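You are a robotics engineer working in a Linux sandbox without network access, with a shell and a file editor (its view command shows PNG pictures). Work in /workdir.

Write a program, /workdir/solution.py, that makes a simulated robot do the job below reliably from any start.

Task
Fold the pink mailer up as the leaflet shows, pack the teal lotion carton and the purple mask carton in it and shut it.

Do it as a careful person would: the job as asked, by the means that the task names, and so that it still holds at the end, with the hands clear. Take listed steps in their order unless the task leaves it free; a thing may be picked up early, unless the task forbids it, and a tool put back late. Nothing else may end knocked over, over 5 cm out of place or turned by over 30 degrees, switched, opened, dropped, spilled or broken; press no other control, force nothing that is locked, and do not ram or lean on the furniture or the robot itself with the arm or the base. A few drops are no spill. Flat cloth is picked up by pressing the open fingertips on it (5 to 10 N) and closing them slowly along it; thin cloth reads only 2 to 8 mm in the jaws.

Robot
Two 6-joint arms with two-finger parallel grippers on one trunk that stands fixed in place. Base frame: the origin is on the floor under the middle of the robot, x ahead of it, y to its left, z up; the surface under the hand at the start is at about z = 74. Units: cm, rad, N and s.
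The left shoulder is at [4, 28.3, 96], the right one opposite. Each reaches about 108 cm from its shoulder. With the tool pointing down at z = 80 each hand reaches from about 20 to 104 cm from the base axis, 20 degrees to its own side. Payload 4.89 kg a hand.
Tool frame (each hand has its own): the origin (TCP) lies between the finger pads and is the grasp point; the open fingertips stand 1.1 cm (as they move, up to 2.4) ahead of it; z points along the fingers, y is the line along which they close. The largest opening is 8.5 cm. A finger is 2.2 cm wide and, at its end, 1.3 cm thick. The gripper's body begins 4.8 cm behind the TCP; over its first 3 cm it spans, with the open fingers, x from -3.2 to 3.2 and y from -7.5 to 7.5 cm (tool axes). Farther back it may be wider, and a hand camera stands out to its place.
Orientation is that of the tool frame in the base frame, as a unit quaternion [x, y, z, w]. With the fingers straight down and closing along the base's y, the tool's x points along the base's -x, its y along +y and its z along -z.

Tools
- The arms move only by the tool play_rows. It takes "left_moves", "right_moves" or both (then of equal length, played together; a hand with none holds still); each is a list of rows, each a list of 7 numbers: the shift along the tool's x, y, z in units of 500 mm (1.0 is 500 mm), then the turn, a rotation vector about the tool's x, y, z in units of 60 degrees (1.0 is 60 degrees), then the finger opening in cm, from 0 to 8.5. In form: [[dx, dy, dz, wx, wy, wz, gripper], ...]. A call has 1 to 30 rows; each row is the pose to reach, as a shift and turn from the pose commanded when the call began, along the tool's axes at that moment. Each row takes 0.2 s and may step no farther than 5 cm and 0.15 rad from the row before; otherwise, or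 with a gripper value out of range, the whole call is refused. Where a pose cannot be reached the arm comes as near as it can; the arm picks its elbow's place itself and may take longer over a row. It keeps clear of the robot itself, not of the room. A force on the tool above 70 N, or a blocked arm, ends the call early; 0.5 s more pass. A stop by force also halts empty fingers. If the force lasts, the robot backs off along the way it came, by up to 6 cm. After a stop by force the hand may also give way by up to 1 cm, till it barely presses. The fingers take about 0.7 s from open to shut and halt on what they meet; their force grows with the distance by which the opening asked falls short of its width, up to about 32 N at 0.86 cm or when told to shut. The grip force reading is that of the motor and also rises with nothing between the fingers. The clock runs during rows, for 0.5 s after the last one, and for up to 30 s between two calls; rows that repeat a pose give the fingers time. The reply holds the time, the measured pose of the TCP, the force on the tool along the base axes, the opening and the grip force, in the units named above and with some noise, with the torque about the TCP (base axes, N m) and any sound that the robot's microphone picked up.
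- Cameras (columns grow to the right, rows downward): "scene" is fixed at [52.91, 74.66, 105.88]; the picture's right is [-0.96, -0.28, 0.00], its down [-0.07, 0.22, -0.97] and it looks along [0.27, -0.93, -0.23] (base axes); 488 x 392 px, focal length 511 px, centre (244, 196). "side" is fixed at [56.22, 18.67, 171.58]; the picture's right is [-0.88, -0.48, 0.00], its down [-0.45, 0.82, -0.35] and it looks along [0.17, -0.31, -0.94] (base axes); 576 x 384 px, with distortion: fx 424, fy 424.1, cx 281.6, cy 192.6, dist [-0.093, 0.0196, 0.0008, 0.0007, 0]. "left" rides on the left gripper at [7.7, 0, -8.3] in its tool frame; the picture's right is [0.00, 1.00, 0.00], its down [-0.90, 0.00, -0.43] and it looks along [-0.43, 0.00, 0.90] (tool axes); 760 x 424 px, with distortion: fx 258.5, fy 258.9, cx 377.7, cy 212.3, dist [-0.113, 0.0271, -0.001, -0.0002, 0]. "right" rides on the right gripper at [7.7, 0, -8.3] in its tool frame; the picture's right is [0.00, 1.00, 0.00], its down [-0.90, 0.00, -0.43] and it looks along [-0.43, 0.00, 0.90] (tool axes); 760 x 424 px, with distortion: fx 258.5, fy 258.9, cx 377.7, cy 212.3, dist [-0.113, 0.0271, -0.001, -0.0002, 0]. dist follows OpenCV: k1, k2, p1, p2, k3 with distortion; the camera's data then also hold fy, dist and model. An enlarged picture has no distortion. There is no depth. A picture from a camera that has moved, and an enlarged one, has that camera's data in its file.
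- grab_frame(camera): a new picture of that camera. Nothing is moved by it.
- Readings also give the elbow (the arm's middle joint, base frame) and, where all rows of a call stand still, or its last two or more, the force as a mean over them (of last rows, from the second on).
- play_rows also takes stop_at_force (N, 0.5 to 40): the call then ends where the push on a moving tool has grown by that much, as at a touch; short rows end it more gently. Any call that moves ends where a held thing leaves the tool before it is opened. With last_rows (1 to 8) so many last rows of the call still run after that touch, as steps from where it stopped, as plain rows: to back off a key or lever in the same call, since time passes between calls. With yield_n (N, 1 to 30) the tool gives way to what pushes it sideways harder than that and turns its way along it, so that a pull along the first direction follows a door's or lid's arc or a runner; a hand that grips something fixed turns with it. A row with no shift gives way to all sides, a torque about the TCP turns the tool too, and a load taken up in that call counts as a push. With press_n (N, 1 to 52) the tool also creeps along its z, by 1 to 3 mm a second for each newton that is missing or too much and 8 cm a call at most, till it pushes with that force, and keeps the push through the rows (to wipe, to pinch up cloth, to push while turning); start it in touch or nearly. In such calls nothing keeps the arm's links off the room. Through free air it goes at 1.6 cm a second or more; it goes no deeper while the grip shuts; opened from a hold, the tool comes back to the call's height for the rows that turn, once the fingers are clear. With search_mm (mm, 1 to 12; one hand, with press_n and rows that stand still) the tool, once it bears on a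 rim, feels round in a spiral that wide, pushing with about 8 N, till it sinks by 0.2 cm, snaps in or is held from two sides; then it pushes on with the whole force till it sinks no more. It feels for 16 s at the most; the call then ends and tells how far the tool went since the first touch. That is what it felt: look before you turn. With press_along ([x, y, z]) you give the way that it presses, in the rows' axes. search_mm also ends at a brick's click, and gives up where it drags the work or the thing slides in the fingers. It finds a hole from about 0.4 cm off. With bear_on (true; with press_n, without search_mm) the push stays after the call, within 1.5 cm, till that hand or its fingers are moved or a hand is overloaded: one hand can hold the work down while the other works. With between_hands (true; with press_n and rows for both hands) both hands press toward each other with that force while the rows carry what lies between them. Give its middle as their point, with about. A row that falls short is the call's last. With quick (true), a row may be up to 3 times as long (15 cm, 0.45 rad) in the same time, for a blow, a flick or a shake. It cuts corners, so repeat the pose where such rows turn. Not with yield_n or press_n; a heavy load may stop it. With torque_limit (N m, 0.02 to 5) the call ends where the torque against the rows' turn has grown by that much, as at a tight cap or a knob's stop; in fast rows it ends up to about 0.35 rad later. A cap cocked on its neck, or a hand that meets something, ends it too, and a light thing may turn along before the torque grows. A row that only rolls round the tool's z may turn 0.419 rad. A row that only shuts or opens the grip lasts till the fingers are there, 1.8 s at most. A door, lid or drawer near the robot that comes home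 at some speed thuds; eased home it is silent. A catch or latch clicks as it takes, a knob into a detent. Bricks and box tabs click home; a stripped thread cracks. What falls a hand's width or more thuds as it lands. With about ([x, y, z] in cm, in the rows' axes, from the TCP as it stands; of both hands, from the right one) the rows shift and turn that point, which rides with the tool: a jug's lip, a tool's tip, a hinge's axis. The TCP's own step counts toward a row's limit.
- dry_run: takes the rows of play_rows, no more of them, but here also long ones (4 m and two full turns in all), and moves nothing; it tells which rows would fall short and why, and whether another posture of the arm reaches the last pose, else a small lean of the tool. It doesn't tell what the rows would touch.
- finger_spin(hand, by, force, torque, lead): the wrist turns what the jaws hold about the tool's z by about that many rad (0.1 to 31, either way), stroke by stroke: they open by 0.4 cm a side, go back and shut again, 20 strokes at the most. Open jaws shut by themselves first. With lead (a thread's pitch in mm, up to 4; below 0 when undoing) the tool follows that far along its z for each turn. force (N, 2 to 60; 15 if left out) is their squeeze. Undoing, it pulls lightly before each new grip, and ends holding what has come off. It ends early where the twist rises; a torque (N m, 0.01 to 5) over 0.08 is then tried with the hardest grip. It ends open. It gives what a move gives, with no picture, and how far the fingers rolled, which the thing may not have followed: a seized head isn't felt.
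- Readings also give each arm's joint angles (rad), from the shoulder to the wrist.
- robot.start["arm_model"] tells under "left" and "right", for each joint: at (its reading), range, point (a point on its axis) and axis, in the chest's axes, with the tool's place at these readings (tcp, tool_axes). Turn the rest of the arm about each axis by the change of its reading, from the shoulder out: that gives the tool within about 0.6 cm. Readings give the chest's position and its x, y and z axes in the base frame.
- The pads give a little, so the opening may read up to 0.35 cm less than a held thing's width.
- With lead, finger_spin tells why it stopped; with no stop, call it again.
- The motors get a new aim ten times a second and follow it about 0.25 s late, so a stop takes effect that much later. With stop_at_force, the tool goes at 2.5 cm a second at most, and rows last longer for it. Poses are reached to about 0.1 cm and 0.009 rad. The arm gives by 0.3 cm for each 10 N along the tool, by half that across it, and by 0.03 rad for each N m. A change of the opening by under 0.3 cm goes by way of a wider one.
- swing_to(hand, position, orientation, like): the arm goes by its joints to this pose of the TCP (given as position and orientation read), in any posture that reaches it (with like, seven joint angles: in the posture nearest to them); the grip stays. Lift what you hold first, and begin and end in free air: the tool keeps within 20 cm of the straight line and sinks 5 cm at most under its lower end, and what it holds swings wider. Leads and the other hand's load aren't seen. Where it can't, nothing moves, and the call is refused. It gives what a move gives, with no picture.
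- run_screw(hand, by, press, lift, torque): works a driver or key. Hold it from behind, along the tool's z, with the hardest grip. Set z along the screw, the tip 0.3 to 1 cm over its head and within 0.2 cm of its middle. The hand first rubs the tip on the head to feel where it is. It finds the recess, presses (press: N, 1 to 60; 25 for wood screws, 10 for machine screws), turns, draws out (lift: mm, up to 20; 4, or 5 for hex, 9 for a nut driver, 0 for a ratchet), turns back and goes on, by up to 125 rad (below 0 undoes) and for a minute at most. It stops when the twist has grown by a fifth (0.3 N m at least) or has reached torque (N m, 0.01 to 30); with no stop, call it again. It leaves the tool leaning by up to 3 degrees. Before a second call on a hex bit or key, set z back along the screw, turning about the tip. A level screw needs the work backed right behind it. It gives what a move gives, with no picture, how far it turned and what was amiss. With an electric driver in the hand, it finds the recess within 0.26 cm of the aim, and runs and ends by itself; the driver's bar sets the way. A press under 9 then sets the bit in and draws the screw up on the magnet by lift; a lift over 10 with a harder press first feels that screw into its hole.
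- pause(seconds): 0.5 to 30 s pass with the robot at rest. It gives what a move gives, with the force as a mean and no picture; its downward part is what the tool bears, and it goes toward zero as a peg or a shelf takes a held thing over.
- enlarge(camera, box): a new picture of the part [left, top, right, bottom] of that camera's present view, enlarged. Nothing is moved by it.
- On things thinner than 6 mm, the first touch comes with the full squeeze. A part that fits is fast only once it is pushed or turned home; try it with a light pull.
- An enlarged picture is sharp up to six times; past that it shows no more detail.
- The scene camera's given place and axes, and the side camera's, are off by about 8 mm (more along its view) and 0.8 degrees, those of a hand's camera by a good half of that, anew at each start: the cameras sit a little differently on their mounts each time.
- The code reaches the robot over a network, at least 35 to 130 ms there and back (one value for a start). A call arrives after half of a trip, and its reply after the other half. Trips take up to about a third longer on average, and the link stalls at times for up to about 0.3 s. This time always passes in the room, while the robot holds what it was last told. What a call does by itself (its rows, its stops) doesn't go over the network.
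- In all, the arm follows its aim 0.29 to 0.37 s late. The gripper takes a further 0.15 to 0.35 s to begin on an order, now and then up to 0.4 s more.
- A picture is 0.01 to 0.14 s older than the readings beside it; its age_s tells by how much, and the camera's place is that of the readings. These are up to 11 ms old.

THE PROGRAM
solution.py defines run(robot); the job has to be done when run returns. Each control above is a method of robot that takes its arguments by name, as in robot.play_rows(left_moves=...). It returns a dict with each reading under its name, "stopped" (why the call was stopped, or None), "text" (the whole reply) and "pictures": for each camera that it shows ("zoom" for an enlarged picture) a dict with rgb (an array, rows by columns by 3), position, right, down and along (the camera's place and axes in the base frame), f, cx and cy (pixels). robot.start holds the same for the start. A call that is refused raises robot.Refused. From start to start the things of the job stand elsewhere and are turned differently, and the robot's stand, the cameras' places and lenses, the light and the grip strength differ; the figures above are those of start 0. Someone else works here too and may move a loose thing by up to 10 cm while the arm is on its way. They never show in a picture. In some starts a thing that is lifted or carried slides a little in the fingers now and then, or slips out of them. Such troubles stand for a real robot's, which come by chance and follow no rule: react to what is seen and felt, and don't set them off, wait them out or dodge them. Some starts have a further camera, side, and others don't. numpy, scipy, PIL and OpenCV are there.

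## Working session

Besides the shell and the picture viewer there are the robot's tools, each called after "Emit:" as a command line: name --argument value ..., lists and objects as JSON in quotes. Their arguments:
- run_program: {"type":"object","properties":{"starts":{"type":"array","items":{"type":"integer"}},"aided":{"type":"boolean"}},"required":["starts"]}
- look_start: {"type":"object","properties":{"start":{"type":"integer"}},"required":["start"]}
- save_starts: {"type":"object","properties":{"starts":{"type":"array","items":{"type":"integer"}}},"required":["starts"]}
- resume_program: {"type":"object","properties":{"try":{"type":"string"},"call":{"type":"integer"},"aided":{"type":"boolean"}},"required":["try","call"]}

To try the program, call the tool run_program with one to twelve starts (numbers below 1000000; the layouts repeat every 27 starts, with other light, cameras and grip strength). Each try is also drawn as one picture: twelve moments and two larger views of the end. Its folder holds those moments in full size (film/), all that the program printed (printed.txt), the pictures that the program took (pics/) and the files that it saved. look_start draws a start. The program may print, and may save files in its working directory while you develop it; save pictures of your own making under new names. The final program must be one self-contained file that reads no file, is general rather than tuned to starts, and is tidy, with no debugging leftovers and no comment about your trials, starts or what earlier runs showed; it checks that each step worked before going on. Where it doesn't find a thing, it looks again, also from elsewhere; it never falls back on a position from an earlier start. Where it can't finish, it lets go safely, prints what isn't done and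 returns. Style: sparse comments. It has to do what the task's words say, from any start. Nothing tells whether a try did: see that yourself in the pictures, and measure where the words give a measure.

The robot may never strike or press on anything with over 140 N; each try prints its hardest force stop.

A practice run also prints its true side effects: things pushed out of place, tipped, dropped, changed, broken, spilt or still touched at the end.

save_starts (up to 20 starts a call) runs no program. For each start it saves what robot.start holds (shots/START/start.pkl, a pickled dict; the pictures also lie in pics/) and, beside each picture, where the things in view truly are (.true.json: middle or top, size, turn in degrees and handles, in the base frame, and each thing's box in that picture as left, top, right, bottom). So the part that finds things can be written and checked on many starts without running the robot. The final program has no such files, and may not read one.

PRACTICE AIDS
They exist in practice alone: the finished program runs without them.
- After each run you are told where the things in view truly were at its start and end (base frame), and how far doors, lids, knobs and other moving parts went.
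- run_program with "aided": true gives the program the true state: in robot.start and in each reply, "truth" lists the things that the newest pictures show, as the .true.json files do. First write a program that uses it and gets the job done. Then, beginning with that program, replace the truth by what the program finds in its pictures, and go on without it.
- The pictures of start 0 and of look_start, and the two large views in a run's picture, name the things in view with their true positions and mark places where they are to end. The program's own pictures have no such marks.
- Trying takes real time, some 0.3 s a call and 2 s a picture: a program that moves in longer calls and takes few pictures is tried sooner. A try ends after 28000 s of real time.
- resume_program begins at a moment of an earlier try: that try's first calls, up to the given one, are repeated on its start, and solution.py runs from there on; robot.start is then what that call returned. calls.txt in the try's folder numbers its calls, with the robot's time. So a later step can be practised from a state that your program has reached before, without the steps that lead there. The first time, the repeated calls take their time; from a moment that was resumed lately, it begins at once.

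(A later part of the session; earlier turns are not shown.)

Emit:
run_program --starts '[1,2,3,7,8,10,12,15]' --aided true

```text
start 1: the program ran to its end; ended at 782 s after 347 calls; force stops 0; side effects: none; picture: runs/046_start1/film.png
truly, at the start (base frame, cm): pink mailer middle [78.8, 0.6, 74.1], turned 119.0 degrees; teal lotion carton middle [71.6, 27.0, 74.9], turned 145.0 degrees; pink mailer inside top [78.4, 0.4, 74.3], turned 119.0 degrees; purple mask carton middle [78.7, -25.8, 74.9], turned 180.0 degrees; pink mailer left lid wing middle [69.4, -15.9, 74.1], turned to 0.0 degrees (shut 90.0, open 0.0); teal colour bowl middle [70.3, -53.0, 76.6], turned 20.0 degrees; pink mailer left back ear middle [76.9, -12.7, 74.1], turned to 0.0 degrees (shut 90.0, open 0.0); pink mailer left inner wall middle [87.8, -15.6, 74.1], turned to -0.0 degrees (shut 90.0, open 0.0); pink mailer right inner wall middle [69.8, 16.9, 74.1], turned to -0.0 degrees (shut 90.0, open 0.0); pink mailer left wall top middle [86.2, -12.8, 74.1], turned to -0.0 degrees (shut 90.0, open 0.0); pink mailer tuck flap middle [57.8, -10.9, 74.1], turned to -0.0 degrees (shut 90.0, open 0.0); pink colour bowl middle [87.3, -54.0, 76.6], turned -20.0 degrees; pink mailer lid middle [64.6, -7.2, 74.1], turned to -0.0 degrees (shut 90.0, open 0.0); pink mailer left outer wall middle [84.5, -9.8, 74.1], turned to -0.0 degrees (shut 90.0, open 0.0); pink mailer right wall top middle [71.4, 14.0, 74.1], turned to -0.0 degrees (shut 90.0, open 0.0); pink mailer back wall middle [71.6, -3.3, 74.1], turned to -0.0 degrees (shut 90.0, open 0.0)
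truly, at the end (base frame, cm): pink mailer middle [41.7, -33.8, 7.5], turned 27.0 degrees; teal lotion carton middle [39.2, -28.2, 3.4], turned 100.0 degrees; pink mailer inside top [41.8, -33.8, 7.0], turned 27.0 degrees; purple mask carton middle [41.3, -24.3, 2.9], turned -41.0 degrees; clamp bar middle [78.0, 44.8, 75.4], turned 0.0 degrees; teal colour bowl middle [70.3, -53.0, 76.6], turned 20.0 degrees; clamp bar middle [78.0, 49.0, 75.4], turned 0.0 degrees; bar rest middle [78.0, 49.0, 74.5], turned 0.0 degrees; clamp bar middle [78.0, 53.2, 75.4], turned 0.0 degrees
truly, parts that move: pink mailer left lid wing turns from 90 (shut) to 0 (open) degrees: 0 at the start, 0 to 165.1 on the way, 94.6 at the end; pink mailer left back ear turns from 90 (shut) to 0 (open) degrees: 0 at the start, -31.4 to 154.4 on the way, 89.4 at the end; pink mailer left inner wall turns from 90 (shut) to 0 (open) degrees: -0 at the start, -0 to 106.6 on the way, 98 at the end; pink mailer right inner wall turns from 90 (shut) to 0 (open) degrees: -0 at the start, -0 to 102.5 on the way, 98.1 at the end; pink mailer left wall top turns from 90 (shut) to 0 (open) degrees: -0 at the start, -0.2 to 94.3 on the way, 81.2 at the end; pink mailer tuck flap turns from 90 (shut) to 0 (open) degrees: -0 at the start, -97 to 86.5 on the way, -48.2 at the end; pink mailer lid turns from 90 (shut) to 0 (open) degrees: -0 at the start, -3.2 to 97.1 on the way, 20.9 at the end; pink mailer left outer wall turns from 90 (shut) to 0 (open) degrees: -0 at the start, -0 to 90.5 on the way, 89.6 at the end
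Stopped: the mailer is not found in the shape expected. Not done: shut the lid.

start 2: the program ran to its end; ended at 654 s after 293 calls; force stops 0; side effects: none; picture: runs/046_start2/film.png
truly, at the start (base frame, cm): pink mailer middle [88.3, -7.7, 74.1], turned 72.0 degrees; teal lotion carton middle [95.0, 20.2, 74.9], turned 107.0 degrees; pink mailer inside top [87.9, -7.6, 74.3], turned 72.0 degrees; purple mask carton middle [71.5, -33.9, 74.9], turned 90.0 degrees; pink mailer right lid wing middle [75.9, 6.8, 74.1], turned to 0.0 degrees (shut 90.0, open 0.0); clamp bar middle [83.0, 44.8, 75.4], turned 0.0 degrees; pink mailer right back ear middle [83.9, 5.0, 74.1], turned to 0.0 degrees (shut 90.0, open 0.0); pink mailer tuck flap middle [65.5, -0.4, 74.1], turned to -0.0 degrees (shut 90.0, open 0.0); pink mailer left lid wing middle [69.8, -12.2, 74.1], turned to 0.0 degrees (shut 90.0, open 0.0); clamp bar middle [83.0, 49.0, 75.4], turned 0.0 degrees; pink mailer lid middle [72.8, -2.7, 74.1], turned to -0.0 degrees (shut 90.0, open 0.0); pink mailer right inner wall middle [94.0, 10.0, 74.1], turned to -0.0 degrees (shut 90.0, open 0.0); bar rest middle [83.0, 49.0, 74.5], turned 0.0 degrees; pink mailer left back ear middle [77.3, -15.4, 74.1], turned to 0.0 degrees (shut 90.0, open 0.0); pink mailer right wall top middle [93.0, 6.9, 74.1], turned to -0.0 degrees (shut 90.0, open 0.0); pink mailer left inner wall middle [82.6, -25.4, 74.1], turned to -0.0 degrees (shut 90.0, open 0.0)
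truly, at the end (base frame, cm): pink mailer middle [79.1, -0.1, 74.1], turned -125.0 degrees; teal lotion carton middle [87.6, 20.0, 74.9], turned 105.0 degrees; pink mailer inside top [79.5, -0.3, 74.3], turned -125.0 degrees; purple mask carton middle [74.9, -40.0, 74.9], turned 180.0 degrees; pink mailer tuck flap middle [83.9, -3.3, 92.9], turned to 0.3 degrees (shut 90.0, open 0.0); pink mailer right lid wing middle [77.5, -8.9, 85.2], turned to 78.3 degrees (shut 90.0, open 0.0)
truly, parts that move: pink mailer right lid wing turns from 90 (shut) to 0 (open) degrees: 0 at the start, 0 to 159.8 on the way, 78.3 at the end; pink mailer right back ear turns from 90 (shut) to 0 (open) degrees: 0 at the start, -27.9 to 144.7 on the way, 86.7 at the end; pink mailer tuck flap turns from 90 (shut) to 0 (open) degrees: -0 at the start, -0 to 1.9 on the way, 0.3 at the end; pink mailer left lid wing turns from 90 (shut) to 0 (open) degrees: 0 at the start, -1.2 to 5.2 on the way, -1.2 at the end; pink mailer lid turns from 90 (shut) to 0 (open) degrees: -0 at the start, -0.1 to 23.3 on the way, 7.8 at the end; pink mailer right inner wall turns from 90 (shut) to 0 (open) degrees: -0 at the start, -0 to 23.9 on the way, 17.2 at the end; pink mailer left back ear turns from 90 (shut) to 0 (open) degrees: 0 at the start, -27.9 to 152.9 on the way, 89.4 at the end; pink mailer right wall top turns from 90 (shut) to 0 (open) degrees: -0 at the start, -0.2 to 88.8 on the way, 77.7 at the end
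pack the teal lotion carton: the teal lotion carton does not go in
pack the teal lotion carton: the teal lotion carton does not go in
pack the teal lotion carton: the teal lotion carton does not go in
pack the teal lotion carton: the teal lotion carton is not in the fingers
Stopped: could not pack the teal lotion carton. Not done: pack the teal lotion carton, pack the purple mask carton, fold the right wing in, fold the left wing in, shut the lid.

start 3: the program ran to its end; ended at 805 s after 361 calls; force stops 0; side effects: none; picture: runs/046_start3/film.png
truly, at the start (base frame, cm): pink mailer middle [86.9, 15.5, 74.1], turned 74.0 degrees; teal lotion carton middle [72.1, 38.1, 74.9], turned -160.0 degrees; pink mailer inside top [86.5, 15.6, 74.3], turned 74.0 degrees; purple mask carton middle [99.7, -15.4, 74.9], turned 142.0 degrees; pink mailer right lid wing middle [74.0, 29.6, 74.1], turned to 0.0 degrees (shut 90.0, open 0.0); pink mailer tuck flap middle [63.9, 22.2, 74.1], turned to -0.0 degrees (shut 90.0, open 0.0); pink mailer left inner wall middle [81.7, -2.3, 74.1], turned to -0.0 degrees (shut 90.0, open 0.0); pink mailer lid middle [71.3, 20.0, 74.1], turned to -0.0 degrees (shut 90.0, open 0.0); pink mailer left wall top middle [82.6, 0.8, 74.1], turned to -0.0 degrees (shut 90.0, open 0.0); teal colour bowl middle [75.3, -43.0, 76.6], turned 20.0 degrees; pink mailer right back ear middle [82.1, 28.1, 74.1], turned to 0.0 degrees (shut 90.0, open 0.0); pink mailer left back ear middle [76.2, 7.4, 74.1], turned to 0.0 degrees (shut 90.0, open 0.0); pink mailer left outer wall middle [83.6, 4.1, 74.1], turned to -0.0 degrees (shut 90.0, open 0.0); pink mailer left lid wing middle [68.5, 10.5, 74.1], turned to 0.0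 degrees (shut 90.0, open 0.0); pink mailer back wall middle [79.0, 17.8, 74.1], turned to -0.0 degrees (shut 90.0, open 0.0); clamp bar middle [83.0, 54.8, 75.4], turned 0.0 degrees
truly, at the end (base frame, cm): pink mailer middle [65.2, 25.9, 74.1], turned 0.0 degrees; teal lotion carton middle [63.4, 26.0, 75.2], turned -88.0 degrees; pink mailer inside top [65.2, 26.3, 74.3], turned 0.0 degrees; purple mask carton middle [62.8, 25.6, 77.0], turned 2.0 degrees; pink mailer tuck flap middle [65.2, 24.0, 89.9], turned to -49.0 degrees (shut 90.0, open 0.0); pink mailer lid middle [65.1, 27.4, 83.8], turned to 44.3 degrees (shut 90.0, open 0.0); pink mailer left lid wing middle [57.4, 25.7, 82.2], turned to 88.9 degrees (shut 90.0, open 0.0); pink mailer left wall top middle [56.6, 25.8, 80.3], turned to 84.3 degrees (shut 90.0, open 0.0); pink mailer right lid wing middle [72.7, 25.8, 82.2], turned to 94.3 degrees (shut 90.0, open 0.0); pink mailer right wall top middle [73.7, 25.9, 80.3], turned to 81.5 degrees (shut 90.0, open 0.0); pink mailer back wall middle [65.1, 31.0, 77.2], turned to 91.1 degrees (shut 90.0, open 0.0); pink mailer left inner wall middle [57.0, 25.8, 77.4], turned to 95.0 degrees (shut 90.0, open 0.0); pink mailer left back ear middle [56.6, 28.7, 77.0], turned to 89.5 degrees (shut 90.0, open 0.0); pink mailer left outer wall middle [56.3, 25.8, 77.2], turned to 89.6 degrees (shut 90.0, open 0.0); pink mailer left front ear middle [56.7, 22.6, 77.3], turned to 89.7 degrees (shut 90.0, open 0.0); pink mailer front wall middle [65.2, 20.4, 77.2], turned to 84.1 degrees (shut 90.0, open 0.0)
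truly, parts that move: pink mailer right lid wing turns from 90 (shut) to 0 (open) degrees: 0 at the start, 0 to 165 on the way, 94.3 at the end; pink mailer tuck flap turns from 90 (shut) to 0 (open) degrees: -0 at the start, -98.5 to 87.2 on the way, -49 at the end; pink mailer left inner wall turns from 90 (shut) to 0 (open) degrees: -0 at the start, -0 to 100.7 on the way, 95 at the end; pink mailer lid turns from 90 (shut) to 0 (open) degrees: -0 at the start, -3.3 to 94.4 on the way, 44.3 at the end; pink mailer left wall top turns from 90 (shut) to 0 (open) degrees: -0 at the start, -0.1 to 95.3 on the way, 84.3 at the end; pink mailer right back ear turns from 90 (shut) to 0 (open) degrees: 0 at the start, -29.2 to 155.8 on the way, 89.5 at the end; pink mailer left back ear turns from 90 (shut) to 0 (open) degrees: 0 at the start, -29.2 to 155.1 on the way, 89.5 at the end; pink mailer left outer wall turns from 90 (shut) to 0 (open) degrees: -0 at the start, -0.2 to 90.5 on the way, 89.6 at the end
pack the purple mask carton: the right hand met something unexpected
Stopped: the mailer is not found in the shape expected. Not done: shut the lid.

start 7: the program ran to its end; ended at 883 s after 384 calls; force stops 0; side effects: none; picture: runs/046_start7/film.png
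truly, at the start (base frame, cm): pink mailer middle [69.0, 5.4, 74.1], turned -92.0 degrees; teal lotion carton middle [85.5, 27.0, 74.9], turned -47.0 degrees; pink mailer inside top [69.4, 5.4, 74.3], turned -92.0 degrees; purple mask carton middle [81.1, -21.5, 74.9], turned -8.0 degrees; pink mailer right inner wall middle [68.3, -13.2, 74.1], turned to -0.0 degrees (shut 90.0, open 0.0); pink mailer right wall top middle [68.4, -9.9, 74.1], turned to -0.0 degrees (shut 90.0, open 0.0); pink mailer right outer wall middle [68.5, -6.5, 74.1], turned to -0.0 degrees (shut 90.0, open 0.0); pink mailer right front ear middle [60.5, -5.0, 74.1], turned to -0.0 degrees (shut 90.0, open 0.0); pink mailer right back ear middle [76.6, -5.7, 74.1], turned to 0.0 degrees (shut 90.0, open 0.0); pink mailer left inner wall middle [69.7, 23.9, 74.1], turned to -0.0 degrees (shut 90.0, open 0.0); teal colour bowl middle [70.3, -43.0, 76.6], turned 20.0 degrees; pink mailer left wall top middle [69.6, 20.6, 74.1], turned to -0.0 degrees (shut 90.0, open 0.0); pink mailer front wall middle [60.8, 5.7, 74.1], turned to 0.0 degrees (shut 90.0, open 0.0); pink mailer left outer wall middle [69.5, 17.3, 74.1], turned to -0.0 degrees (shut 90.0, open 0.0); pink mailer right lid wing middle [84.8, -5.2, 74.1], turned to 0.0 degrees (shut 90.0, open 0.0); pink mailer left front ear middle [61.4, 16.4, 74.1], turned to -0.0 degrees (shut 90.0, open 0.0)
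truly, at the end (base frame, cm): pink mailer middle [69.2, 3.0, 74.1], turned -89.0 degrees; teal lotion carton middle [69.6, 3.2, 75.2], turned 1.0 degrees; pink mailer inside top [69.6, 3.0, 74.3], turned -89.0 degrees; purple mask carton middle [69.5, 2.6, 77.0], turned 90.0 degrees; pink mailer right wall top middle [69.3, -5.5, 80.3], turned to 82.5 degrees (shut 90.0, open 0.0); pink mailer left wall top middle [69.0, 11.5, 80.3], turned to 80.3 degrees (shut 90.0, open 0.0); pink mailer right front ear middle [66.4, -5.5, 77.1], turned to 89.6 degrees (shut 90.0, open 0.0); pink mailer left front ear middle [66.1, 11.5, 77.1], turned to 89.5 degrees (shut 90.0, open 0.0); pink mailer right outer wall middle [69.3, -5.8, 77.2], turned to 89.6 degrees (shut 90.0, open 0.0); pink mailer right inner wall middle [69.3, -5.1, 77.4], turned to 96.8 degrees (shut 90.0, open 0.0); pink mailer right lid wing middle [69.4, -4.5, 77.8], turned to 93.6 degrees (shut 90.0, open 0.0); pink mailer left outer wall middle [69.0, 11.9, 77.2], turned to 89.6 degrees (shut 90.0, open 0.0); pink mailer left inner wall middle [69.0, 11.2, 77.4], turned to 98.9 degrees (shut 90.0, open 0.0); pink mailer left lid wing middle [69.2, 10.7, 77.8], turned to 91.7 degrees (shut 90.0, open 0.0); pink mailer right back ear middle [72.2, -5.4, 77.0], turned to 89.5 degrees (shut 90.0, open 0.0); teal colour bowl middle [70.3, -43.0, 76.6], turned 20.0 degrees
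truly, parts that move: pink mailer right inner wall turns from 90 (shut) to 0 (open) degrees: -0 at the start, -0 to 110.3 on the way, 96.8 at the end; pink mailer right wall top turns from 90 (shut) to 0 (open) degrees: -0 at the start, -0.2 to 97.8 on the way, 82.5 at the end; pink mailer right outer wall turns from 90 (shut) to 0 (open) degrees: -0 at the start, -0.4 to 90.7 on the way, 89.6 at the end; pink mailer right front ear turns from 90 (shut) to 0 (open) degrees: -0 at the start, -27 to 172 on the way, 89.6 at the end; pink mailer right back ear turns from 90 (shut) to 0 (open) degrees: 0 at the start, -28 to 156.1 on the way, 89.5 at the end; pink mailer left inner wall turns from 90 (shut) to 0 (open) degrees: -0 at the start, -0 to 109 on the way, 98.9 at the end; pink mailer left wall top turns from 90 (shut) to 0 (open) degrees: -0 at the start, -0.2 to 97.8 on the way, 80.3 at the end; pink mailer front wall turns from 90 (shut) to 0 (open) degrees: 0 at the start, 0 to 147.8 on the way, 89.2 at the end
The mailer is folded, packed and shut.

start 8: the program ran to its end; ended at 787 s after 350 calls; force stops 0; side effects: none; picture: runs/046_start8/film.png
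truly, at the start (base frame, cm): pink mailer middle [70.5, -0.9, 74.1], turned -53.0 degrees; teal lotion carton middle [70.9, 20.4, 74.9], turned -97.0 degrees; pink mailer inside top [70.8, -0.7, 74.3], turned -53.0 degrees; purple mask carton middle [75.8, -33.1, 74.9], turned -32.0 degrees; pink mailer left inner wall middle [59.2, 13.9, 74.1], turned to -0.0 degrees (shut 90.0, open 0.0); pink mailer left back ear middle [70.3, 12.5, 74.1], turned to 0.0 degrees (shut 90.0, open 0.0); pink mailer left wall top middle [61.2, 11.3, 74.1], turned to -0.0 degrees (shut 90.0, open 0.0); pink mailer left outer wall middle [63.2, 8.6, 74.1], turned to -0.0 degrees (shut 90.0, open 0.0); pink mailer left lid wing middle [77.4, 16.8, 74.1], turned to 0.0 degrees (shut 90.0, open 0.0); pink mailer left front ear middle [57.5, 2.8, 74.1], turned to -0.0 degrees (shut 90.0, open 0.0); pink mailer back wall middle [77.0, 4.1, 74.1], turned to -0.0 degrees (shut 90.0, open 0.0); pink mailer lid middle [83.4, 8.9, 74.1], turned to -0.0 degrees (shut 90.0, open 0.0); teal colour bowl middle [65.3, -48.0, 76.6], turned 20.0 degrees; pink mailer right front ear middle [70.6, -14.3, 74.1], turned to -0.0 degrees (shut 90.0, open 0.0); pink mailer tuck flap middle [89.5, 13.6, 74.1], turned to -0.0 degrees (shut 90.0, open 0.0); pink mailer front wall middle [64.0, -5.8, 74.1], turned to 0.0 degrees (shut 90.0, open 0.0)
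truly, at the end (base frame, cm): pink mailer middle [38.0, 34.4, 7.4], turned -154.0 degrees; teal lotion carton middle [35.5, 29.8, 5.5], turned -24.0 degrees; pink mailer inside top [38.0, 34.4, 7.0], turned -154.0 degrees; purple mask carton middle [38.6, 27.8, 3.1], turned -5.0 degrees; teal colour bowl middle [65.3, -48.0, 76.6], turned 20.0 degrees; clamp bar middle [73.0, 49.8, 75.4], turned 0.0 degrees; clamp bar middle [73.0, 54.0, 75.4], turned 0.0 degrees; bar rest middle [73.0, 54.0, 74.5], turned 0.0 degrees; pink colour bowl middle [82.3, -49.0, 76.6], turned -20.0 degrees
truly, parts that move: pink mailer left inner wall turns from 90 (shut) to 0 (open) degrees: -0 at the start, -0 to 99.5 on the way, 94.5 at the end; pink mailer left back ear turns from 90 (shut) to 0 (open) degrees: 0 at the start, -27.9 to 154.6 on the way, 89.5 at the end; pink mailer left wall top turns from 90 (shut) to 0 (open) degrees: -0 at the start, -0.1 to 98.7 on the way, 84.8 at the end; pink mailer left outer wall turns from 90 (shut) to 0 (open) degrees: -0 at the start, -0 to 90.5 on the way, 89.6 at the end; pink mailer left lid wing turns from 90 (shut) to 0 (open) degrees: 0 at the start, 0 to 167.2 on the way, 95.3 at the end; pink mailer left front ear turns from 90 (shut) to 0 (open) degrees: -0 at the start, -57.6 to 160.7 on the way, 89.5 at the end; pink mailer back wall turns from 90 (shut) to 0 (open) degrees: -0 at the start, -0 to 148.3 on the way, 91.2 at the end; pink mailer lid turns from 90 (shut) to 0 (open) degrees: -0 at the start, -3.3 to 88.9 on the way, 25.8 at the end
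Stopped: the mailer is not found in the shape expected. Not done: shut the lid.

start 10: the program crashed; ended at 865 s after 401 calls; force stops 1, the hardest at 70 N; side effects: none; picture: runs/046_start10/film.png
truly, at the start (base frame, cm): pink mailer middle [79.3, -3.8, 74.1], turned -122.0 degrees; teal lotion carton middle [74.7, 21.3, 74.9], turned 100.0 degrees; pink mailer inside top [79.6, -4.1, 74.3], turned -122.0 degrees; purple mask carton middle [89.4, -35.1, 74.9], turned -132.0 degrees; pink mailer right inner wall middle [69.5, -19.6, 74.1], turned to -0.0 degrees (shut 90.0, open 0.0); teal colour bowl middle [70.3, -53.0, 76.6], turned 20.0 degrees; pink mailer right wall top middle [71.2, -16.8, 74.1], turned to -0.0 degrees (shut 90.0, open 0.0); pink mailer right outer wall middle [73.0, -13.9, 74.1], turned to -0.0 degrees (shut 90.0, open 0.0); pink mailer right front ear middle [66.8, -8.7, 74.1], turned to -0.0 degrees (shut 90.0, open 0.0); pink mailer right back ear middle [80.4, -17.2, 74.1], turned to 0.0 degrees (shut 90.0, open 0.0)
truly, at the end (base frame, cm): pink mailer middle [69.9, 0.6, 74.1], turned -95.0 degrees; teal lotion carton middle [70.2, 0.3, 75.2], turned 174.0 degrees; pink mailer inside top [70.3, 0.5, 74.3], turned -95.0 degrees; purple mask carton middle [69.5, 0.2, 77.0], turned -95.0 degrees; pink mailer lid middle [69.9, 0.6, 80.0], turned to 91.5 degrees (shut 90.0, open 0.0); pink mailer left wall top middle [70.7, 9.0, 80.3], turned to 88.7 degrees (shut 90.0, open 0.0); pink mailer right wall top middle [69.1, -7.9, 80.3], turned to 83.3 degrees (shut 90.0, open 0.0); pink mailer front wall middle [64.7, 1.0, 77.2], turned to 88.9 degrees (shut 90.0, open 0.0); pink mailer tuck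 flap middle [65.0, 1.0, 77.1], turned to 88.1 degrees (shut 90.0, open 0.0); pink mailer left lid wing middle [70.7, 8.0, 77.8], turned to 96.2 degrees (shut 90.0, open 0.0); pink mailer right lid wing middle [69.3, -6.9, 77.8], turned to 94.9 degrees (shut 90.0, open 0.0); pink mailer left front ear middle [67.7, 9.3, 77.1], turned to 89.4 degrees (shut 90.0, open 0.0); pink mailer left inner wall middle [70.6, 8.7, 77.3], turned to 90.6 degrees (shut 90.0, open 0.0); pink mailer right front ear middle [66.2, -7.6, 77.1], turned to 90.0 degrees (shut 90.0, open 0.0); pink mailer right inner wall middle [69.2, -7.5, 77.4], turned to 96.0 degrees (shut 90.0, open 0.0); pink mailer left outer wall middle [70.7, 9.4, 77.2], turned to 89.5 degrees (shut 90.0, open 0.0)
truly, parts that move: pink mailer right inner wall turns from 90 (shut) to 0 (open) degrees: -0 at the start, -0 to 108.3 on the way, 96 at the end; pink mailer right wall top turns from 90 (shut) to 0 (open) degrees: -0 at the start, -0.2 to 98.3 on the way, 83.3 at the end; pink mailer right outer wall turns from 90 (shut) to 0 (open) degrees: -0 at the start, -1.9 to 90.4 on the way, 89.6 at the end; pink mailer right front ear turns from 90 (shut) to 0 (open) degrees: -0 at the start, -54.9 to 172 on the way, 90 at the end; pink mailer right back ear turns from 90 (shut) to 0 (open) degrees: 0 at the start, -34.2 to 153.2 on the way, 89.5 at the end; pink mailer left front ear turns from 90 (shut) to 0 (open) degrees: -0 at the start, -55.9 to 158.4 on the way, 89.4 at the end; pink mailer right lid wing turns from 90 (shut) to 0 (open) degrees: 0 at the start, -1 to 164.5 on the way, 94.9 at the end; pink mailer left inner wall turns from 90 (shut) to 0 (open) degrees: -0 at the start, -0 to 99.6 on the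 way, 90.6 at the end
slide the blank to the edge: a move was stopped: stopped in row 27 (left hand): the force on the tool passed its limit at 70 N (the readings are from after the stop); the commanded pose is now the measured one
pack the purple mask carton: the purple mask carton is not in the fingers
carry the mailer into place: the left hand met something unexpected
carry the mailer into place: the left hand met something unexpected
call limit

start 12: the program ran to its end; ended at 740 s after 324 calls; force stops 0; side effects: care box on the floor; picture: runs/046_start12/film.png
truly, at the start (base frame, cm): pink mailer middle [87.4, -3.6, 74.1], turned 123.0 degrees; teal lotion carton middle [89.0, 19.2, 74.9], turned -26.0 degrees; pink mailer inside top [87.1, -3.8, 74.3], turned 123.0 degrees; purple mask carton middle [87.5, -32.3, 74.9], turned -113.0 degrees; pink mailer tuck flap middle [67.4, -16.6, 74.1], turned to -0.0 degrees (shut 90.0, open 0.0); pink mailer right inner wall middle [77.3, 12.0, 74.1], turned to -0.0 degrees (shut 90.0, open 0.0); clamp bar middle [88.0, 39.8, 75.4], turned 0.0 degrees; clamp bar middle [88.0, 44.0, 75.4], turned 0.0 degrees; pink mailer right wall top middle [79.1, 9.2, 74.1], turned to -0.0 degrees (shut 90.0, open 0.0); pink mailer lid middle [73.8, -12.4, 74.1], turned to -0.0 degrees (shut 90.0, open 0.0); bar rest middle [88.0, 44.0, 74.5], turned 0.0 degrees; pink mailer left lid wing middle [79.2, -20.8, 74.1], turned to 0.0 degrees (shut 90.0, open 0.0); clamp bar middle [88.0, 48.2, 75.4], turned 0.0 degrees; pink mailer right outer wall middle [81.0, 6.4, 74.1], turned to -0.0 degrees (shut 90.0, open 0.0); pink mailer right lid wing middle [68.4, -4.1, 74.1], turned to 0.0 degrees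 (shut 90.0, open 0.0); pink mailer right front ear middle [88.3, 9.8, 74.1], turned to -0.0 degrees (shut 90.0, open 0.0)
truly, at the end (base frame, cm): pink mailer middle [56.6, -41.8, 5.3], turned -11.0 degrees; teal lotion carton middle [59.5, -39.1, 4.9], turned 136.0 degrees; pink mailer inside top [56.6, -41.7, 4.9], turned -11.0 degrees; purple mask carton middle [58.0, -36.4, 3.1], turned 25.0 degrees; clamp bar middle [88.0, 39.8, 75.4], turned 0.0 degrees; clamp bar middle [88.0, 44.0, 75.4], turned 0.0 degrees; bar rest middle [88.0, 44.0, 74.5], turned 0.0 degrees; clamp bar middle [88.0, 48.2, 75.4], turned 0.0 degrees; teal colour bowl middle [80.3, -58.0, 76.6], turned 20.0 degrees
truly, parts that move: pink mailer tuck flap turns from 90 (shut) to 0 (open) degrees: -0 at the start, -101.1 to 87.4 on the way, -51.6 at the end; pink mailer right inner wall turns from 90 (shut) to 0 (open) degrees: -0 at the start, -0 to 110 on the way, 96.8 at the end; pink mailer right wall top turns from 90 (shut) to 0 (open) degrees: -0 at the start, -0.2 to 98 on the way, 82.5 at the end; pink mailer lid turns from 90 (shut) to 0 (open) degrees: -0 at the start, -3.4 to 97.7 on the way, 15.7 at the end; pink mailer left lid wing turns from 90 (shut) to 0 (open) degrees: 0 at the start, -0.6 to 168.8 on the way, 96.4 at the end; pink mailer right outer wall turns from 90 (shut) to 0 (open) degrees: -0 at the start, -2.6 to 90.5 on the way, 89.5 at the end; pink mailer right lid wing turns from 90 (shut) to 0 (open) degrees: 0 at the start, 0 to 167.4 on the way, 93.8 at the end; pink mailer right front ear turns from 90 (shut) to 0 (open) degrees: -0 at the start, -24.2 to 158.7 on the way, 89.5 at the end
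Stopped: the mailer is not found in the shape expected. Not done: shut the lid.

start 15: the program ran to its end; ended at 635 s after 272 calls; force stops 0; side effects: none; picture: runs/046_start15/film.png
truly, at the start (base frame, cm): pink mailer middle [70.1, 3.2, 74.1], turned 117.0 degrees; teal lotion carton middle [84.7, 41.5, 74.9], turned 161.0 degrees; pink mailer inside top [69.7, 3.0, 74.3], turned 117.0 degrees; purple mask carton middle [74.6, -27.3, 74.9], turned 51.0 degrees; pink mailer left lid wing middle [60.0, -13.0, 74.1], turned to 0.0 degrees (shut 90.0, open 0.0); pink mailer right inner wall middle [61.7, 19.8, 74.1], turned to -0.0 degrees (shut 90.0, open 0.0); pink mailer tuck flap middle [48.7, -7.6, 74.1], turned to -0.0 degrees (shut 90.0, open 0.0); pink mailer right wall top middle [63.2, 16.8, 74.1], turned to -0.0 degrees (shut 90.0, open 0.0); pink mailer lid middle [55.5, -4.1, 74.1], turned to -0.0 degrees (shut 90.0, open 0.0); pink mailer left back ear middle [67.7, -10.1, 74.1], turned to 0.0 degrees (shut 90.0, open 0.0); clamp bar middle [73.0, 54.8, 75.4], turned 0.0 degrees; pink mailer right outer wall middle [64.7, 13.8, 74.1], turned to -0.0 degrees (shut 90.0, open 0.0); pink mailer right front ear middle [72.4, 16.4, 74.1], turned to -0.0 degrees (shut 90.0, open 0.0); pink mailer back wall middle [62.7, -0.5, 74.1], turned to -0.0 degrees (shut 90.0, open 0.0); clamp bar middle [73.0, 59.0, 75.4], turned 0.0 degrees; pink mailer right lid wing middle [51.1, 4.7, 74.1], turned to 0.0 degrees (shut 90.0, open 0.0)
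truly, at the end (base frame, cm): pink mailer middle [68.0, 5.1, 74.1], turned -111.0 degrees; teal lotion carton middle [84.6, 41.4, 74.9], turned 161.0 degrees; pink mailer inside top [68.4, 4.9, 74.3], turned -111.0 degrees; purple mask carton middle [74.6, -27.3, 74.9], turned 51.0 degrees; pink mailer right lid wing middle [68.6, -3.8, 85.2], turned to 82.2 degrees (shut 90.0, open 0.0); pink mailer right wall top middle [63.8, -5.6, 80.0], turned to 21.2 degrees (shut 90.0, open 0.0); teal colour bowl middle [65.3, -43.0, 76.6], turned 20.0 degrees; pink mailer left wall top middle [71.1, 13.0, 80.3], turned to 81.5 degrees (shut 90.0, open 0.0); pink mailer left front ear middle [68.2, 14.1, 77.2], turned to 89.4 degrees (shut 90.0, open 0.0); pink mailer right inner wall middle [64.9, -2.9, 80.6], turned to 88.5 degrees (shut 90.0, open 0.0); pink mailer left lid wing middle [77.2, 12.1, 85.2], turned to -0.6 degrees (shut 90.0, open 0.0); pink mailer tuck flap middle [73.6, 2.9, 92.9], turned to 0.4 degrees (shut 90.0, open 0.0); pink mailer right outer wall middle [64.3, -4.4, 76.9], turned to 64.9 degrees (shut 90.0, open 0.0); pink mailer left outer wall middle [71.2, 13.3, 77.2], turned to 89.5 degrees (shut 90.0, open 0.0); pink mailer left inner wall middle [71.0, 12.6, 77.4], turned to 97.7 degrees (shut 90.0, open 0.0); pink mailer front wall middle [63.0, 7.0, 77.2], turned to 86.7 degrees (shut 90.0, open 0.0)
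truly, parts that move: pink mailer left lid wing turns from 90 (shut) to 0 (open) degrees: 0 at the start, -0.6 to 1.6 on the way, -0.6 at the end; pink mailer right inner wall turns from 90 (shut) to 0 (open) degrees: -0 at the start, -0 to 115.2 on the way, 88.5 at the end; pink mailer tuck flap turns from 90 (shut) to 0 (open) degrees: -0 at the start, -0 to 2.1 on the way, 0.4 at the end; pink mailer right wall top turns from 90 (shut) to 0 (open) degrees: -0 at the start, -0.2 to 34.5 on the way, 21.2 at the end; pink mailer lid turns from 90 (shut) to 0 (open) degrees: -0 at the start, -0 to 21.9 on the way, 7 at the end; pink mailer left back ear turns from 90 (shut) to 0 (open) degrees: 0 at the start, -27.8 to 154 on the way, 89.4 at the end; pink mailer right outer wall turns from 90 (shut) to 0 (open) degrees: -0 at the start, -0.1 to 90.6 on the way, 64.9 at the end; pink mailer right front ear turns from 90 (shut) to 0 (open) degrees: -0 at the start, -27.8 to 166.6 on the way, 93.5 at the end
pack the teal lotion carton: the teal lotion carton does not go in
pack the teal lotion carton: the teal lotion carton does not go in
pack the teal lotion carton: the teal lotion carton does not go in
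pack the teal lotion carton: the teal lotion carton does not go in
Stopped: could not pack the teal lotion carton. Not done: pack the teal lotion carton, pack the purple mask carton, fold the right wing in, fold the left wing in, shut the lid.
```

```bash
cd /workdir; cat > st.sh <<'E'
#!/bin/bash
# st.sh run step [n] [keep-regex-of-angles] -> that step's log
sed -n "/=== step $2 /,/=== step $(($2+1)) /p" /workdir/runs/$1/log.txt | sed -E "s/ (${4:-(r|l)(fe|be|o|t|i)})=[-0-9]+//g; s/([0-9])\. /\1 /g; s/\.\]/]/g; s/ +/ /g; s/-0([] ])/0\1/g" | cut -c1-${W:-190} | sed -n "${3:-1,24}p"
E
chmod +x st.sh; ./st.sh 046_start1 11 1,16; ./st.sh 046_start7 11 1,24
```

```text
=== step 11 shut the lid after call 299
#300 t655 carry:983 r[78 -0.4 96.6] lF[ 0 0 0]g0.00 rF[ 0 0 1]g8.51 | [69.4, -0.2, 74.1] -93 t0 B=82 L=-2 lw=95 rw=95 
#301 t657 carry:984 r[77.9 -0.5 92.5] lF[0 0 0]g0.00 rF[0 0 -2]g8.51 | [69.4, -0.2, 74.1] -93 t0 B=82 L=-2 lw=95 rw=95 
#302 t659 pinch:1005 r[77.9 -0.5 92.6] lF[0 0 0]g0.00 rF[0 0 1]g0.25 | [70.6, -0.2, 74.2] -94 t0 B=82 T=7 lw=95 rw=95 
#303 t662 carry:988 r[71.2 0 92.7] lF[0 0 0]g0.00 rF[0 0 0]g0.25 | [65.0, -0.1, 74.2] -90 t0 B=84 L=4 T=2 lw=95 rw=95 
#304 t664 carry:990 r[71.2 0 92.7] lF[ 0 0 0]g0.00 rF[ 0 0 0]g8.51 | [65.0, -0.1, 74.1] -90 t0 B=84 L=1 T=1 lw=95 rw=95 
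#305 t665 carry:991 r[71.4 0.2 99.8] lF[-1 0 0]g0.00 rF[0 0 -1]g8.51 | [65.0, -0.1, 74.1] -90 t0 B=84 L=1 T=1 lw=95 rw=95 
#306 t669 stand_by:680 l[57.4 25.8 97.6] r[ 57.3 -25.8 97.9] lF[ 0 0 0]g0.00 rF[0 -1 0]g0.00 | [65.0, -0.1, 74.1] -90 t0 lw=95 rw=95 
 SEE True n2 q[0.96] 0.2s [65.10 -0.10] -90.4 F=89 B=85 T=-2 lw=95 rw=96 
 TRUE [65.0, -0.1, 74.1] -90 t0 F=91 B=82 L=-1 lw=95 rw=95
#309 t674 hold_top:1025 l[64 10 82.4] lF[ 1 -1 1]g4.98 rF[ 1 0 -1]g0.00 | [65.0, -0.1, 74.1] -90 t0 F=91 B=84 L=1 T=1 lw=95 rw=95 
#310 t676 hold_top:1026 l[64 10 82.1] lF[-1 0 16]g5.14 rF[ 0 0 0]g0.00 | [65.0, -0.1, 74.1] -90 t0 F=91 B=84 L=1 T=1 lw=95 rw=95 
 SEE True n1 q[0.98] 0.2s [65.13 0.01] -90.2 F=89 B=84 T=-2 lw=95 rw=96 
 TRUE [65.0, -0.1, 74.1] -90 t0 F=91 B=84 L=1 T=1 lw=95 rw=95
#312 t681 fold_flap:1225 r[70.2 -1.4 93.3] lF[-2 0 19]g5.10 rF[0 0 0]g7.04 | [65.0, -0.1, 74.1] -90 t0 F=91 B=84 L=1 T=1 lw=95 rw=95 
#313 t683 pinch:1005 r[70.2 -1.4 93.3] lF[-1 0 19]g5.10 rF[0 0 0]g0.30 | [65.0, -0.1, 74.2] -90 t0 F=91 B=88 L=3 T=-1 lw=95 rw=95 
=== step 11 shut the lid after call 337
#338 t736 hold_top:1025 r[66.7 -7.9 82.4] lF[0 0 -1]g0.00 rF[0 0 0]g5.06 | [68.3, 2.1, 74.1] -93 t0 F=91 B=82 L=-2 lw=92 rw=94 
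#339 t739 hold_top:1026 r[66.7 -7.9 82.1] lF[ 0 0 0]g0.00 rF[-2 -1 16]g5.14 | [68.3, 2.1, 74.1] -93 t0 F=91 B=82 L=-2 rw=94 
 SEE True n1 q[1.01] 0.2s [68.47 2.00] -92.5 F=89 B=83 T=-2 lw=92 rw=96 
 TRUE [68.3, 2.1, 74.1] -93 t0 F=91 B=82 L=-2 lw=92 rw=94
#341 t744 fold_flap:1225 l[73.8 3.3 93.2] lF[0 0 2]g6.99 rF[-3 0 21]g5.14 | [68.4, 2.1, 74.1] -93 t0 F=91 B=83 L=-2 lw=92 rw=94 
#342 t746 pinch:1005 l[73.8 3.3 93.2] lF[0 0 0]g0.33 rF[-3 -1 20]g5.14 | [68.4, 2.1, 74.1] -93 t0 F=91 B=87 L=3 lw=92 rw=94 
#343 t752 fold_flap:1229 l[72.2 3.4 90.6] lF[ 0 4 14]g0.27 rF[-2 0 19]g5.06 | [68.4, 2.1, 74.1] -93 t0 F=91 B=83 L=3 T=87 lw=92 rw=94 
#344 t761 fold_flap:1230 lF[ 0 3 13]g0.27 rF[-2 -1 20]g5.06 | [68.4, 2.1, 74.1] -93 t0 F=91 B=83 L=3 T=87 lw=92 rw=94 
#345 t764 fold_flap:1231 l[72.2 3.3 92.2] lF[0 2 3]g0.27 rF[-1 0 20]g5.11 | [68.4, 2.1, 74.1] -93 t0 F=91 B=84 L=5 T=49 lw=92 rw=94 
#346 t766 let_go:1034 l[72.2 3.3 92.1] lF[0 0 1]g5.02 rF[-2 0 20]g5.11 | [68.4, 2.1, 74.1] -93 t0 F=91 B=84 L=1 T=49 lw=92 rw=94 
#347 t768 let_go:1035 l[65.6 3.8 98 ] lF[0 0 -1]g5.02 rF[-1 0 20]g5.08 | [68.4, 2.1, 74.1] -93 t0 F=91 B=84 L=1 T=49 lw=92 rw=94 
#348 t771 shut_lid:1249 l[72.1 1.8 88.1] lF[ 1 1 12]g8.50 rF[-1 0 18]g5.08 | [68.4, 2.1, 74.1] -93 t0 F=91 B=83 L=-3 T=70 lw=92 rw=94 
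#349 t774 shut_lid:1250 l[64.3 2.1 86.9] lF[0 0 3]g8.50 rF[-1 0 20]g5.08 | [68.4, 2.1, 74.1] -93 t0 F=91 B=91 L=48 T=50 lw=92 rw=94 
#350 t779 shut_lid:1252 l[65.4 2 86.6] lF[-2 -1 2]g4.88 rF[-1 0 19]g5.08 | [68.4, 2.1, 74.1] -93 t0 F=91 B=91 L=50 T=80 lw=92 rw=94 click 
#351 t782 shut_lid:1252 l[65.3 2.1 85.9] lF[-4 0 2]g3.65 rF[-1 0 19]g5.08 | [68.4, 2.1, 74.1] -93 t0 F=91 B=90 L=53 T=112 lw=92 rw=94 
#352 t785 shut_lid:1253 l[63.8 2.2 83.4] lF[-6 3 3]g3.77 rF[0 0 19]g5.08 | [68.6, 2.1, 74.1] -93 t0 F=91 L=68 T=106 lw=92 rw=94 
#353 t789 shut_lid:1254 l[61.8 2.2 80.3] lF[ 1 -3 7]g8.52 rF[-1 -2 19]g5.08 | [68.6, 2.1, 74.1] -93 t0 F=83 L=91 T=88 lw=92 rw=94 
#354 t800 shut_lid:1255 lF[ 0 -2 6]g8.52 rF[ 0 -1 19]g5.08 | [68.6, 2.1, 74.1] -93 t0 F=83 L=91 T=88 lw=92 rw=94 
#355 t802 shut_lid:1256 l[61.8 2.3 85 ] lF[0 1 0]g8.52 rF[ 0 -1 19]g5.08 | [68.6, 2.1, 74.1] -93 t0 F=83 L=91 T=88 lw=92 rw=94 
#356 t806 right_front_wall:1262 l[57.9 2.6 79.7] lF[0 1 0]g0.00 rF[0 -1 20]g5.09 | [68.6, 2.1, 74.1] -93 t0 F=83 B=91 L=91 T=88 lw=92 rw=94 
#357 t808 right_front_wall:1263 l[61.1 2.3 79.8] lF[-5 1 1]g0.00 rF[0 -2 19]g5.08 | [68.6, 2.1, 74.1] -93 t0 F=89 L=91 T=88 lw=92 rw=94 
#358 t811 right_front_wall:1264 lF[-4 1 1]g0.00 rF[ 0 -1 19]g5.08 | [68.6, 2.1, 74.1] -93 t0 F=89 L=91 T=88 lw=92 rw=94 
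#359 t813 right_front_wall:1265 l[57.8 2.4 88.6] lF[ 0 -1 -1]g0.00 rF[0 0 20]g5.08 | [68.6, 2.1, 74.1] -93 t0 F=89 B=91 L=91 T=88 rw=94 
```

```bash
cd /workdir; ./st.sh 046_start1 11 17,30; ./st.sh 046_start7 11 25,70 | grep -v dry | cut -c1-150 | head -40
```

```text
#314 t689 fold_flap:1229 r[68.7 -1.4 90.6] lF[-1 0 19]g5.10 rF[ 2 0 12]g0.30 | [65.0, -0.1, 74.1] -90 t0 F=91 B=82 L=3 T=86 lw=95 rw=95 
#315 t698 fold_flap:1230 lF[-1 0 19]g5.10 rF[ 0 0 12]g0.30 | [65.0, -0.1, 74.1] -90 t0 F=91 B=82 L=3 T=86 lw=95 rw=95 
#316 t700 fold_flap:1231 r[68.8 -1.4 92.3] lF[-2 1 21]g5.11 rF[ 1 -1 6]g0.30 | [65.0, -0.1, 74.1] -90 t0 F=91 B=83 L=5 T=49 lw=95 rw=95 
#317 t703 let_go:1034 r[68.8 -1.4 92.2] lF[-1 1 21]g5.11 rF[ 0 0 0]g4.97 | [65.0, -0.1, 74.1] -90 t0 F=91 B=84 L=1 T=49 lw=95 rw=95 
#318 t704 let_go:1035 r[62.2 -1.5 97.9] lF[0 1 19]g5.09 rF[-1 0 1]g4.97 | [65.0, -0.1, 74.1] -90 t0 F=91 B=84 L=1 T=49 lw=95 rw=95 
#319 t708 shut_lid:1249 r[68.5 0.1 88.6] lF[-2 0 18]g5.09 rF[ 2 0 16]g8.56 | [65.1, -0.1, 74.1] -90 t0 F=91 B=83 L=-2 T=62 lw=95 rw=95 
#320 t711 shut_lid:1250 r[60.9 0.1 86.8] lF[-1 1 22]g5.09 rF[0 1 3]g8.51 | [65.1, -0.1, 74.1] -90 t0 F=91 B=85 L=59 T=-5 lw=95 rw=95 
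#321 t714 shut_lid:1252 r[62 0.1 86.7] lF[-1 1 20]g5.09 rF[-6 1 5]g5.00 | [65.1, -0.1, 74.1] -90 t0 F=91 B=83 L=73 T=-35 lw=95 rw=95 
#322 t717 shut_lid:1252 r[62 -0.1 85.8] lF[0 1 21]g5.09 rF[-2 2 2]g3.60 | [65.1, -0.1, 74.1] -90 t0 F=91 L=62 T=-7 lw=95 rw=95 
#323 t720 shut_lid:1253 r[60.7 -0.1 83.7] lF[-1 1 22]g5.09 rF[-1 1 4]g3.63 | [65.1, -0.1, 74.1] -90 t0 F=91 L=72 T=-5 lw=95 rw=95 
#324 t724 shut_lid:1254 r[58.6 0 80.5] lF[0 2 21]g5.09 rF[ 1 -2 9]g8.53 | [65.1, -0.1, 74.1] -90 t0 F=83 L=90 T=-11 lw=95 rw=95 
#325 t734 shut_lid:1255 lF[-1 1 21]g5.09 rF[ 1 -2 9]g8.53 | [65.1, -0.1, 74.1] -90 t0 F=83 L=90 T=-12 lw=95 rw=95 
#326 t736 shut_lid:1256 r[58.3 0 85.1] lF[-1 2 20]g5.09 rF[0 -1 1]g8.53 | [65.1, -0.1, 74.1] -90 t0 F=83 L=58 T=-5 lw=95 rw=95 
#327 t740 right_front_wall:1262 r[54.1 0.3 81.4] lF[ 0 0 -2]g4.97 rF[-19 -2 39]g0.33 | [58.4, -4.8, 74.5] 180 t26 F=83 B=91 L=95 T=-97 lw=95 rw=89 
#360 t815 lift_off:1031 r[66.7 -7.9 83 ] lF[ 0 0 0]g0.00 rF[ 2 0 -2]g6.27 | [68.6, 2.1, 74.1] -93 t0 F=89 B=91 L=91 T=88 rw=94 STOP stopped in row 4 (
#361 t816 lift_off:1031 r[66.5 -9.8 95.7] lF[0 0 0]g0.00 rF[0 0 0]g5.00 | [68.6, 2.1, 74.1] -93 t0 F=89 L=91 T=88 lw=92 rw=94 
#362 t820 stand_by:680 l[57.7 27.8 97.8] r[ 57.3 -24 98 ] lF[0 1 0]g0.00 rF[0 0 0]g0.01 | [68.6, 2.1, 74.1] -93 t0 lw=92 rw=94 
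 SEE True n2 q[0.99, 0.99, 0.71, 0.57, 0.55, 0.54] 1.5s [68.69 2.12] -93.3 F=89 B=92 L=84 T=88 lw=92 rw=96 
 TRUE [68.6, 2.1, 74.1] -93 t0 F=91 B=82 L=-2 lw=92 rw=94
#365 t826 hold_top:1025 r[66.7 -7.9 82.9] lF[-1 0 0]g0.00 rF[0 1 0]g4.99 | [68.6, 2.1, 74.1] -93 t0 F=89 B=91 L=91 T=88 lw=92 rw=94 
#366 t828 hold_top:1026 r[66.8 -7.9 82 ] lF[0 0 0]g0.00 rF[-2 0 14]g5.15 | [68.6, 2.1, 74.1] -93 t0 F=89 B=91 L=91 T=88 lw=92 rw=94 
 SEE True n1 q[0.99] 0.2s [68.67 2.06] -93.1 F=88 B=92 L=83 T=88 lw=92 rw=96 
 TRUE [68.6, 2.1, 74.1] -93 t0 F=89 B=91 L=91 T=88 lw=92 rw=94
#368 t834 shut_lid:1249 l[64.2 2.1 85.7] lF[0 0 0]g8.51 rF[-3 0 19]g5.12 | [68.6, 2.1, 74.1] -93 t0 F=89 L=91 T=88 lw=92 rw=94 
#369 t836 shut_lid:1250 l[64.4 2.2 86.7] lF[-1 0 -1]g8.51 rF[-2 0 20]g5.12 | [68.6, 2.1, 74.1] -93 t0 F=89 B=91 L=91 T=88 lw=92 rw=94 
#370 t841 shut_lid:1252 l[65.7 2.1 86.4] lF[ 0 0 0]g4.82 rF[-1 -1 20]g5.12 | [68.6, 2.1, 74.1] -93 t0 F=89 B=91 L=91 T=88 lw=92 rw=94 
#371 t843 shut_lid:1252 l[65.6 2.1 85.6] lF[ 0 0 0]g3.62 rF[-1 -1 19]g5.12 | [68.6, 2.1, 74.1] -93 t0 F=89 B=91 L=91 T=88 lw=92 rw=94 
#372 t846 shut_lid:1253 l[64.4 2.2 83.2] lF[1 0 2]g3.77 rF[-2 0 20]g5.12 | [68.6, 2.1, 74.1] -93 t0 F=88 L=91 T=88 lw=92 rw=94 
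#373 t848 shut_lid:1254 l[64 2.2 82.9] lF[1 1 2]g7.22 rF[-3 0 15]g5.14 | [67.0, 3.0, 74.1] -83 t0 F=83 B=91 L=91 T=88 lw=92 rw=94 STOP stopped in row 
#374 t851 shut_lid:1254 l[62.2 2.4 80.5] lF[ 0 0 0]g8.50 rF[-5 -1 20]g5.20 | [66.5, 3.2, 74.2] -80 t0 F=83 L=91 T=88 lw=92 rw=94 
#375 t862 shut_lid:1255 lF[0 0 0]g8.50 rF[-5 -1 20]g5.20 | [66.6, 3.2, 74.2] -79 t0 F=83 L=91 T=88 lw=92 rw=94 
#376 t864 shut_lid:1256 l[62.1 2.4 85.6] lF[0 0 0]g8.50 rF[-5 0 19]g5.20 | [66.6, 3.2, 74.2] -79 t0 F=83 L=91 T=88 lw=92 rw=94 
#377 t868 right_front_wall:1262 l[57.9 2.7 80.2] lF[0 0 1]g0.00 rF[-5 0 19]g5.21 | [66.6, 3.2, 74.2] -79 t0 F=83 L=91 T=88 lw=92 rw=94 
#378 t872 right_front_wall:1263 l[61.5 2.5 80.2] lF[0 0 0]g0.00 rF[0 0 0]g4.95 | [69.2, 3.0, 74.1] -89 t0 F=89 L=91 T=88 lw=92 rw=94 
#379 t875 right_front_wall:1264 lF[0 0 0]g0.00 rF[0 0 0]g4.95 | [69.2, 3.0, 74.1] -89 t0 F=89 L=91 T=88 lw=92 rw=94 
#380 t877 right_front_wall:1265 l[57.9 2.5 89.3] lF[ 0 0 0]g0.00 rF[0 0 0]g4.95 | [69.2, 3.0, 74.1] -89 t0 F=89 B=91 L=91 T=88 rw=94 
#381 t879 lift_off:1031 r[66.7 -9.7 93.5] lF[-1 0 0]g0.00 rF[0 0 1]g4.95 | [69.2, 3.0, 74.1] -89 t0 F=89 L=91 T=88 lw=92 rw=94 
#382 t883 stand_by:680 l[57.4 27.9 98.4] r[ 57.2 -23.6 95.8] lF[-1 0 0]g0.00 rF[0 -1 0]g0.01 | [69.2, 3.0, 74.1] -89 t0 lw=92 rw=94 
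 SEE True n2 q[0.99, 0.99, 0.77, 0.66, 0.54, 0.55] 1.7s [69.32 3.02] -88.9 F=88 B=92 L=90 T=88 lw=92 rw=96 
 TRUE [69.2, 3.0, 74.1] -89 t0 F=89 B=91 L=91 T=88 lw=92 rw=94
PRINT The mailer is folded, packed and shut.
```

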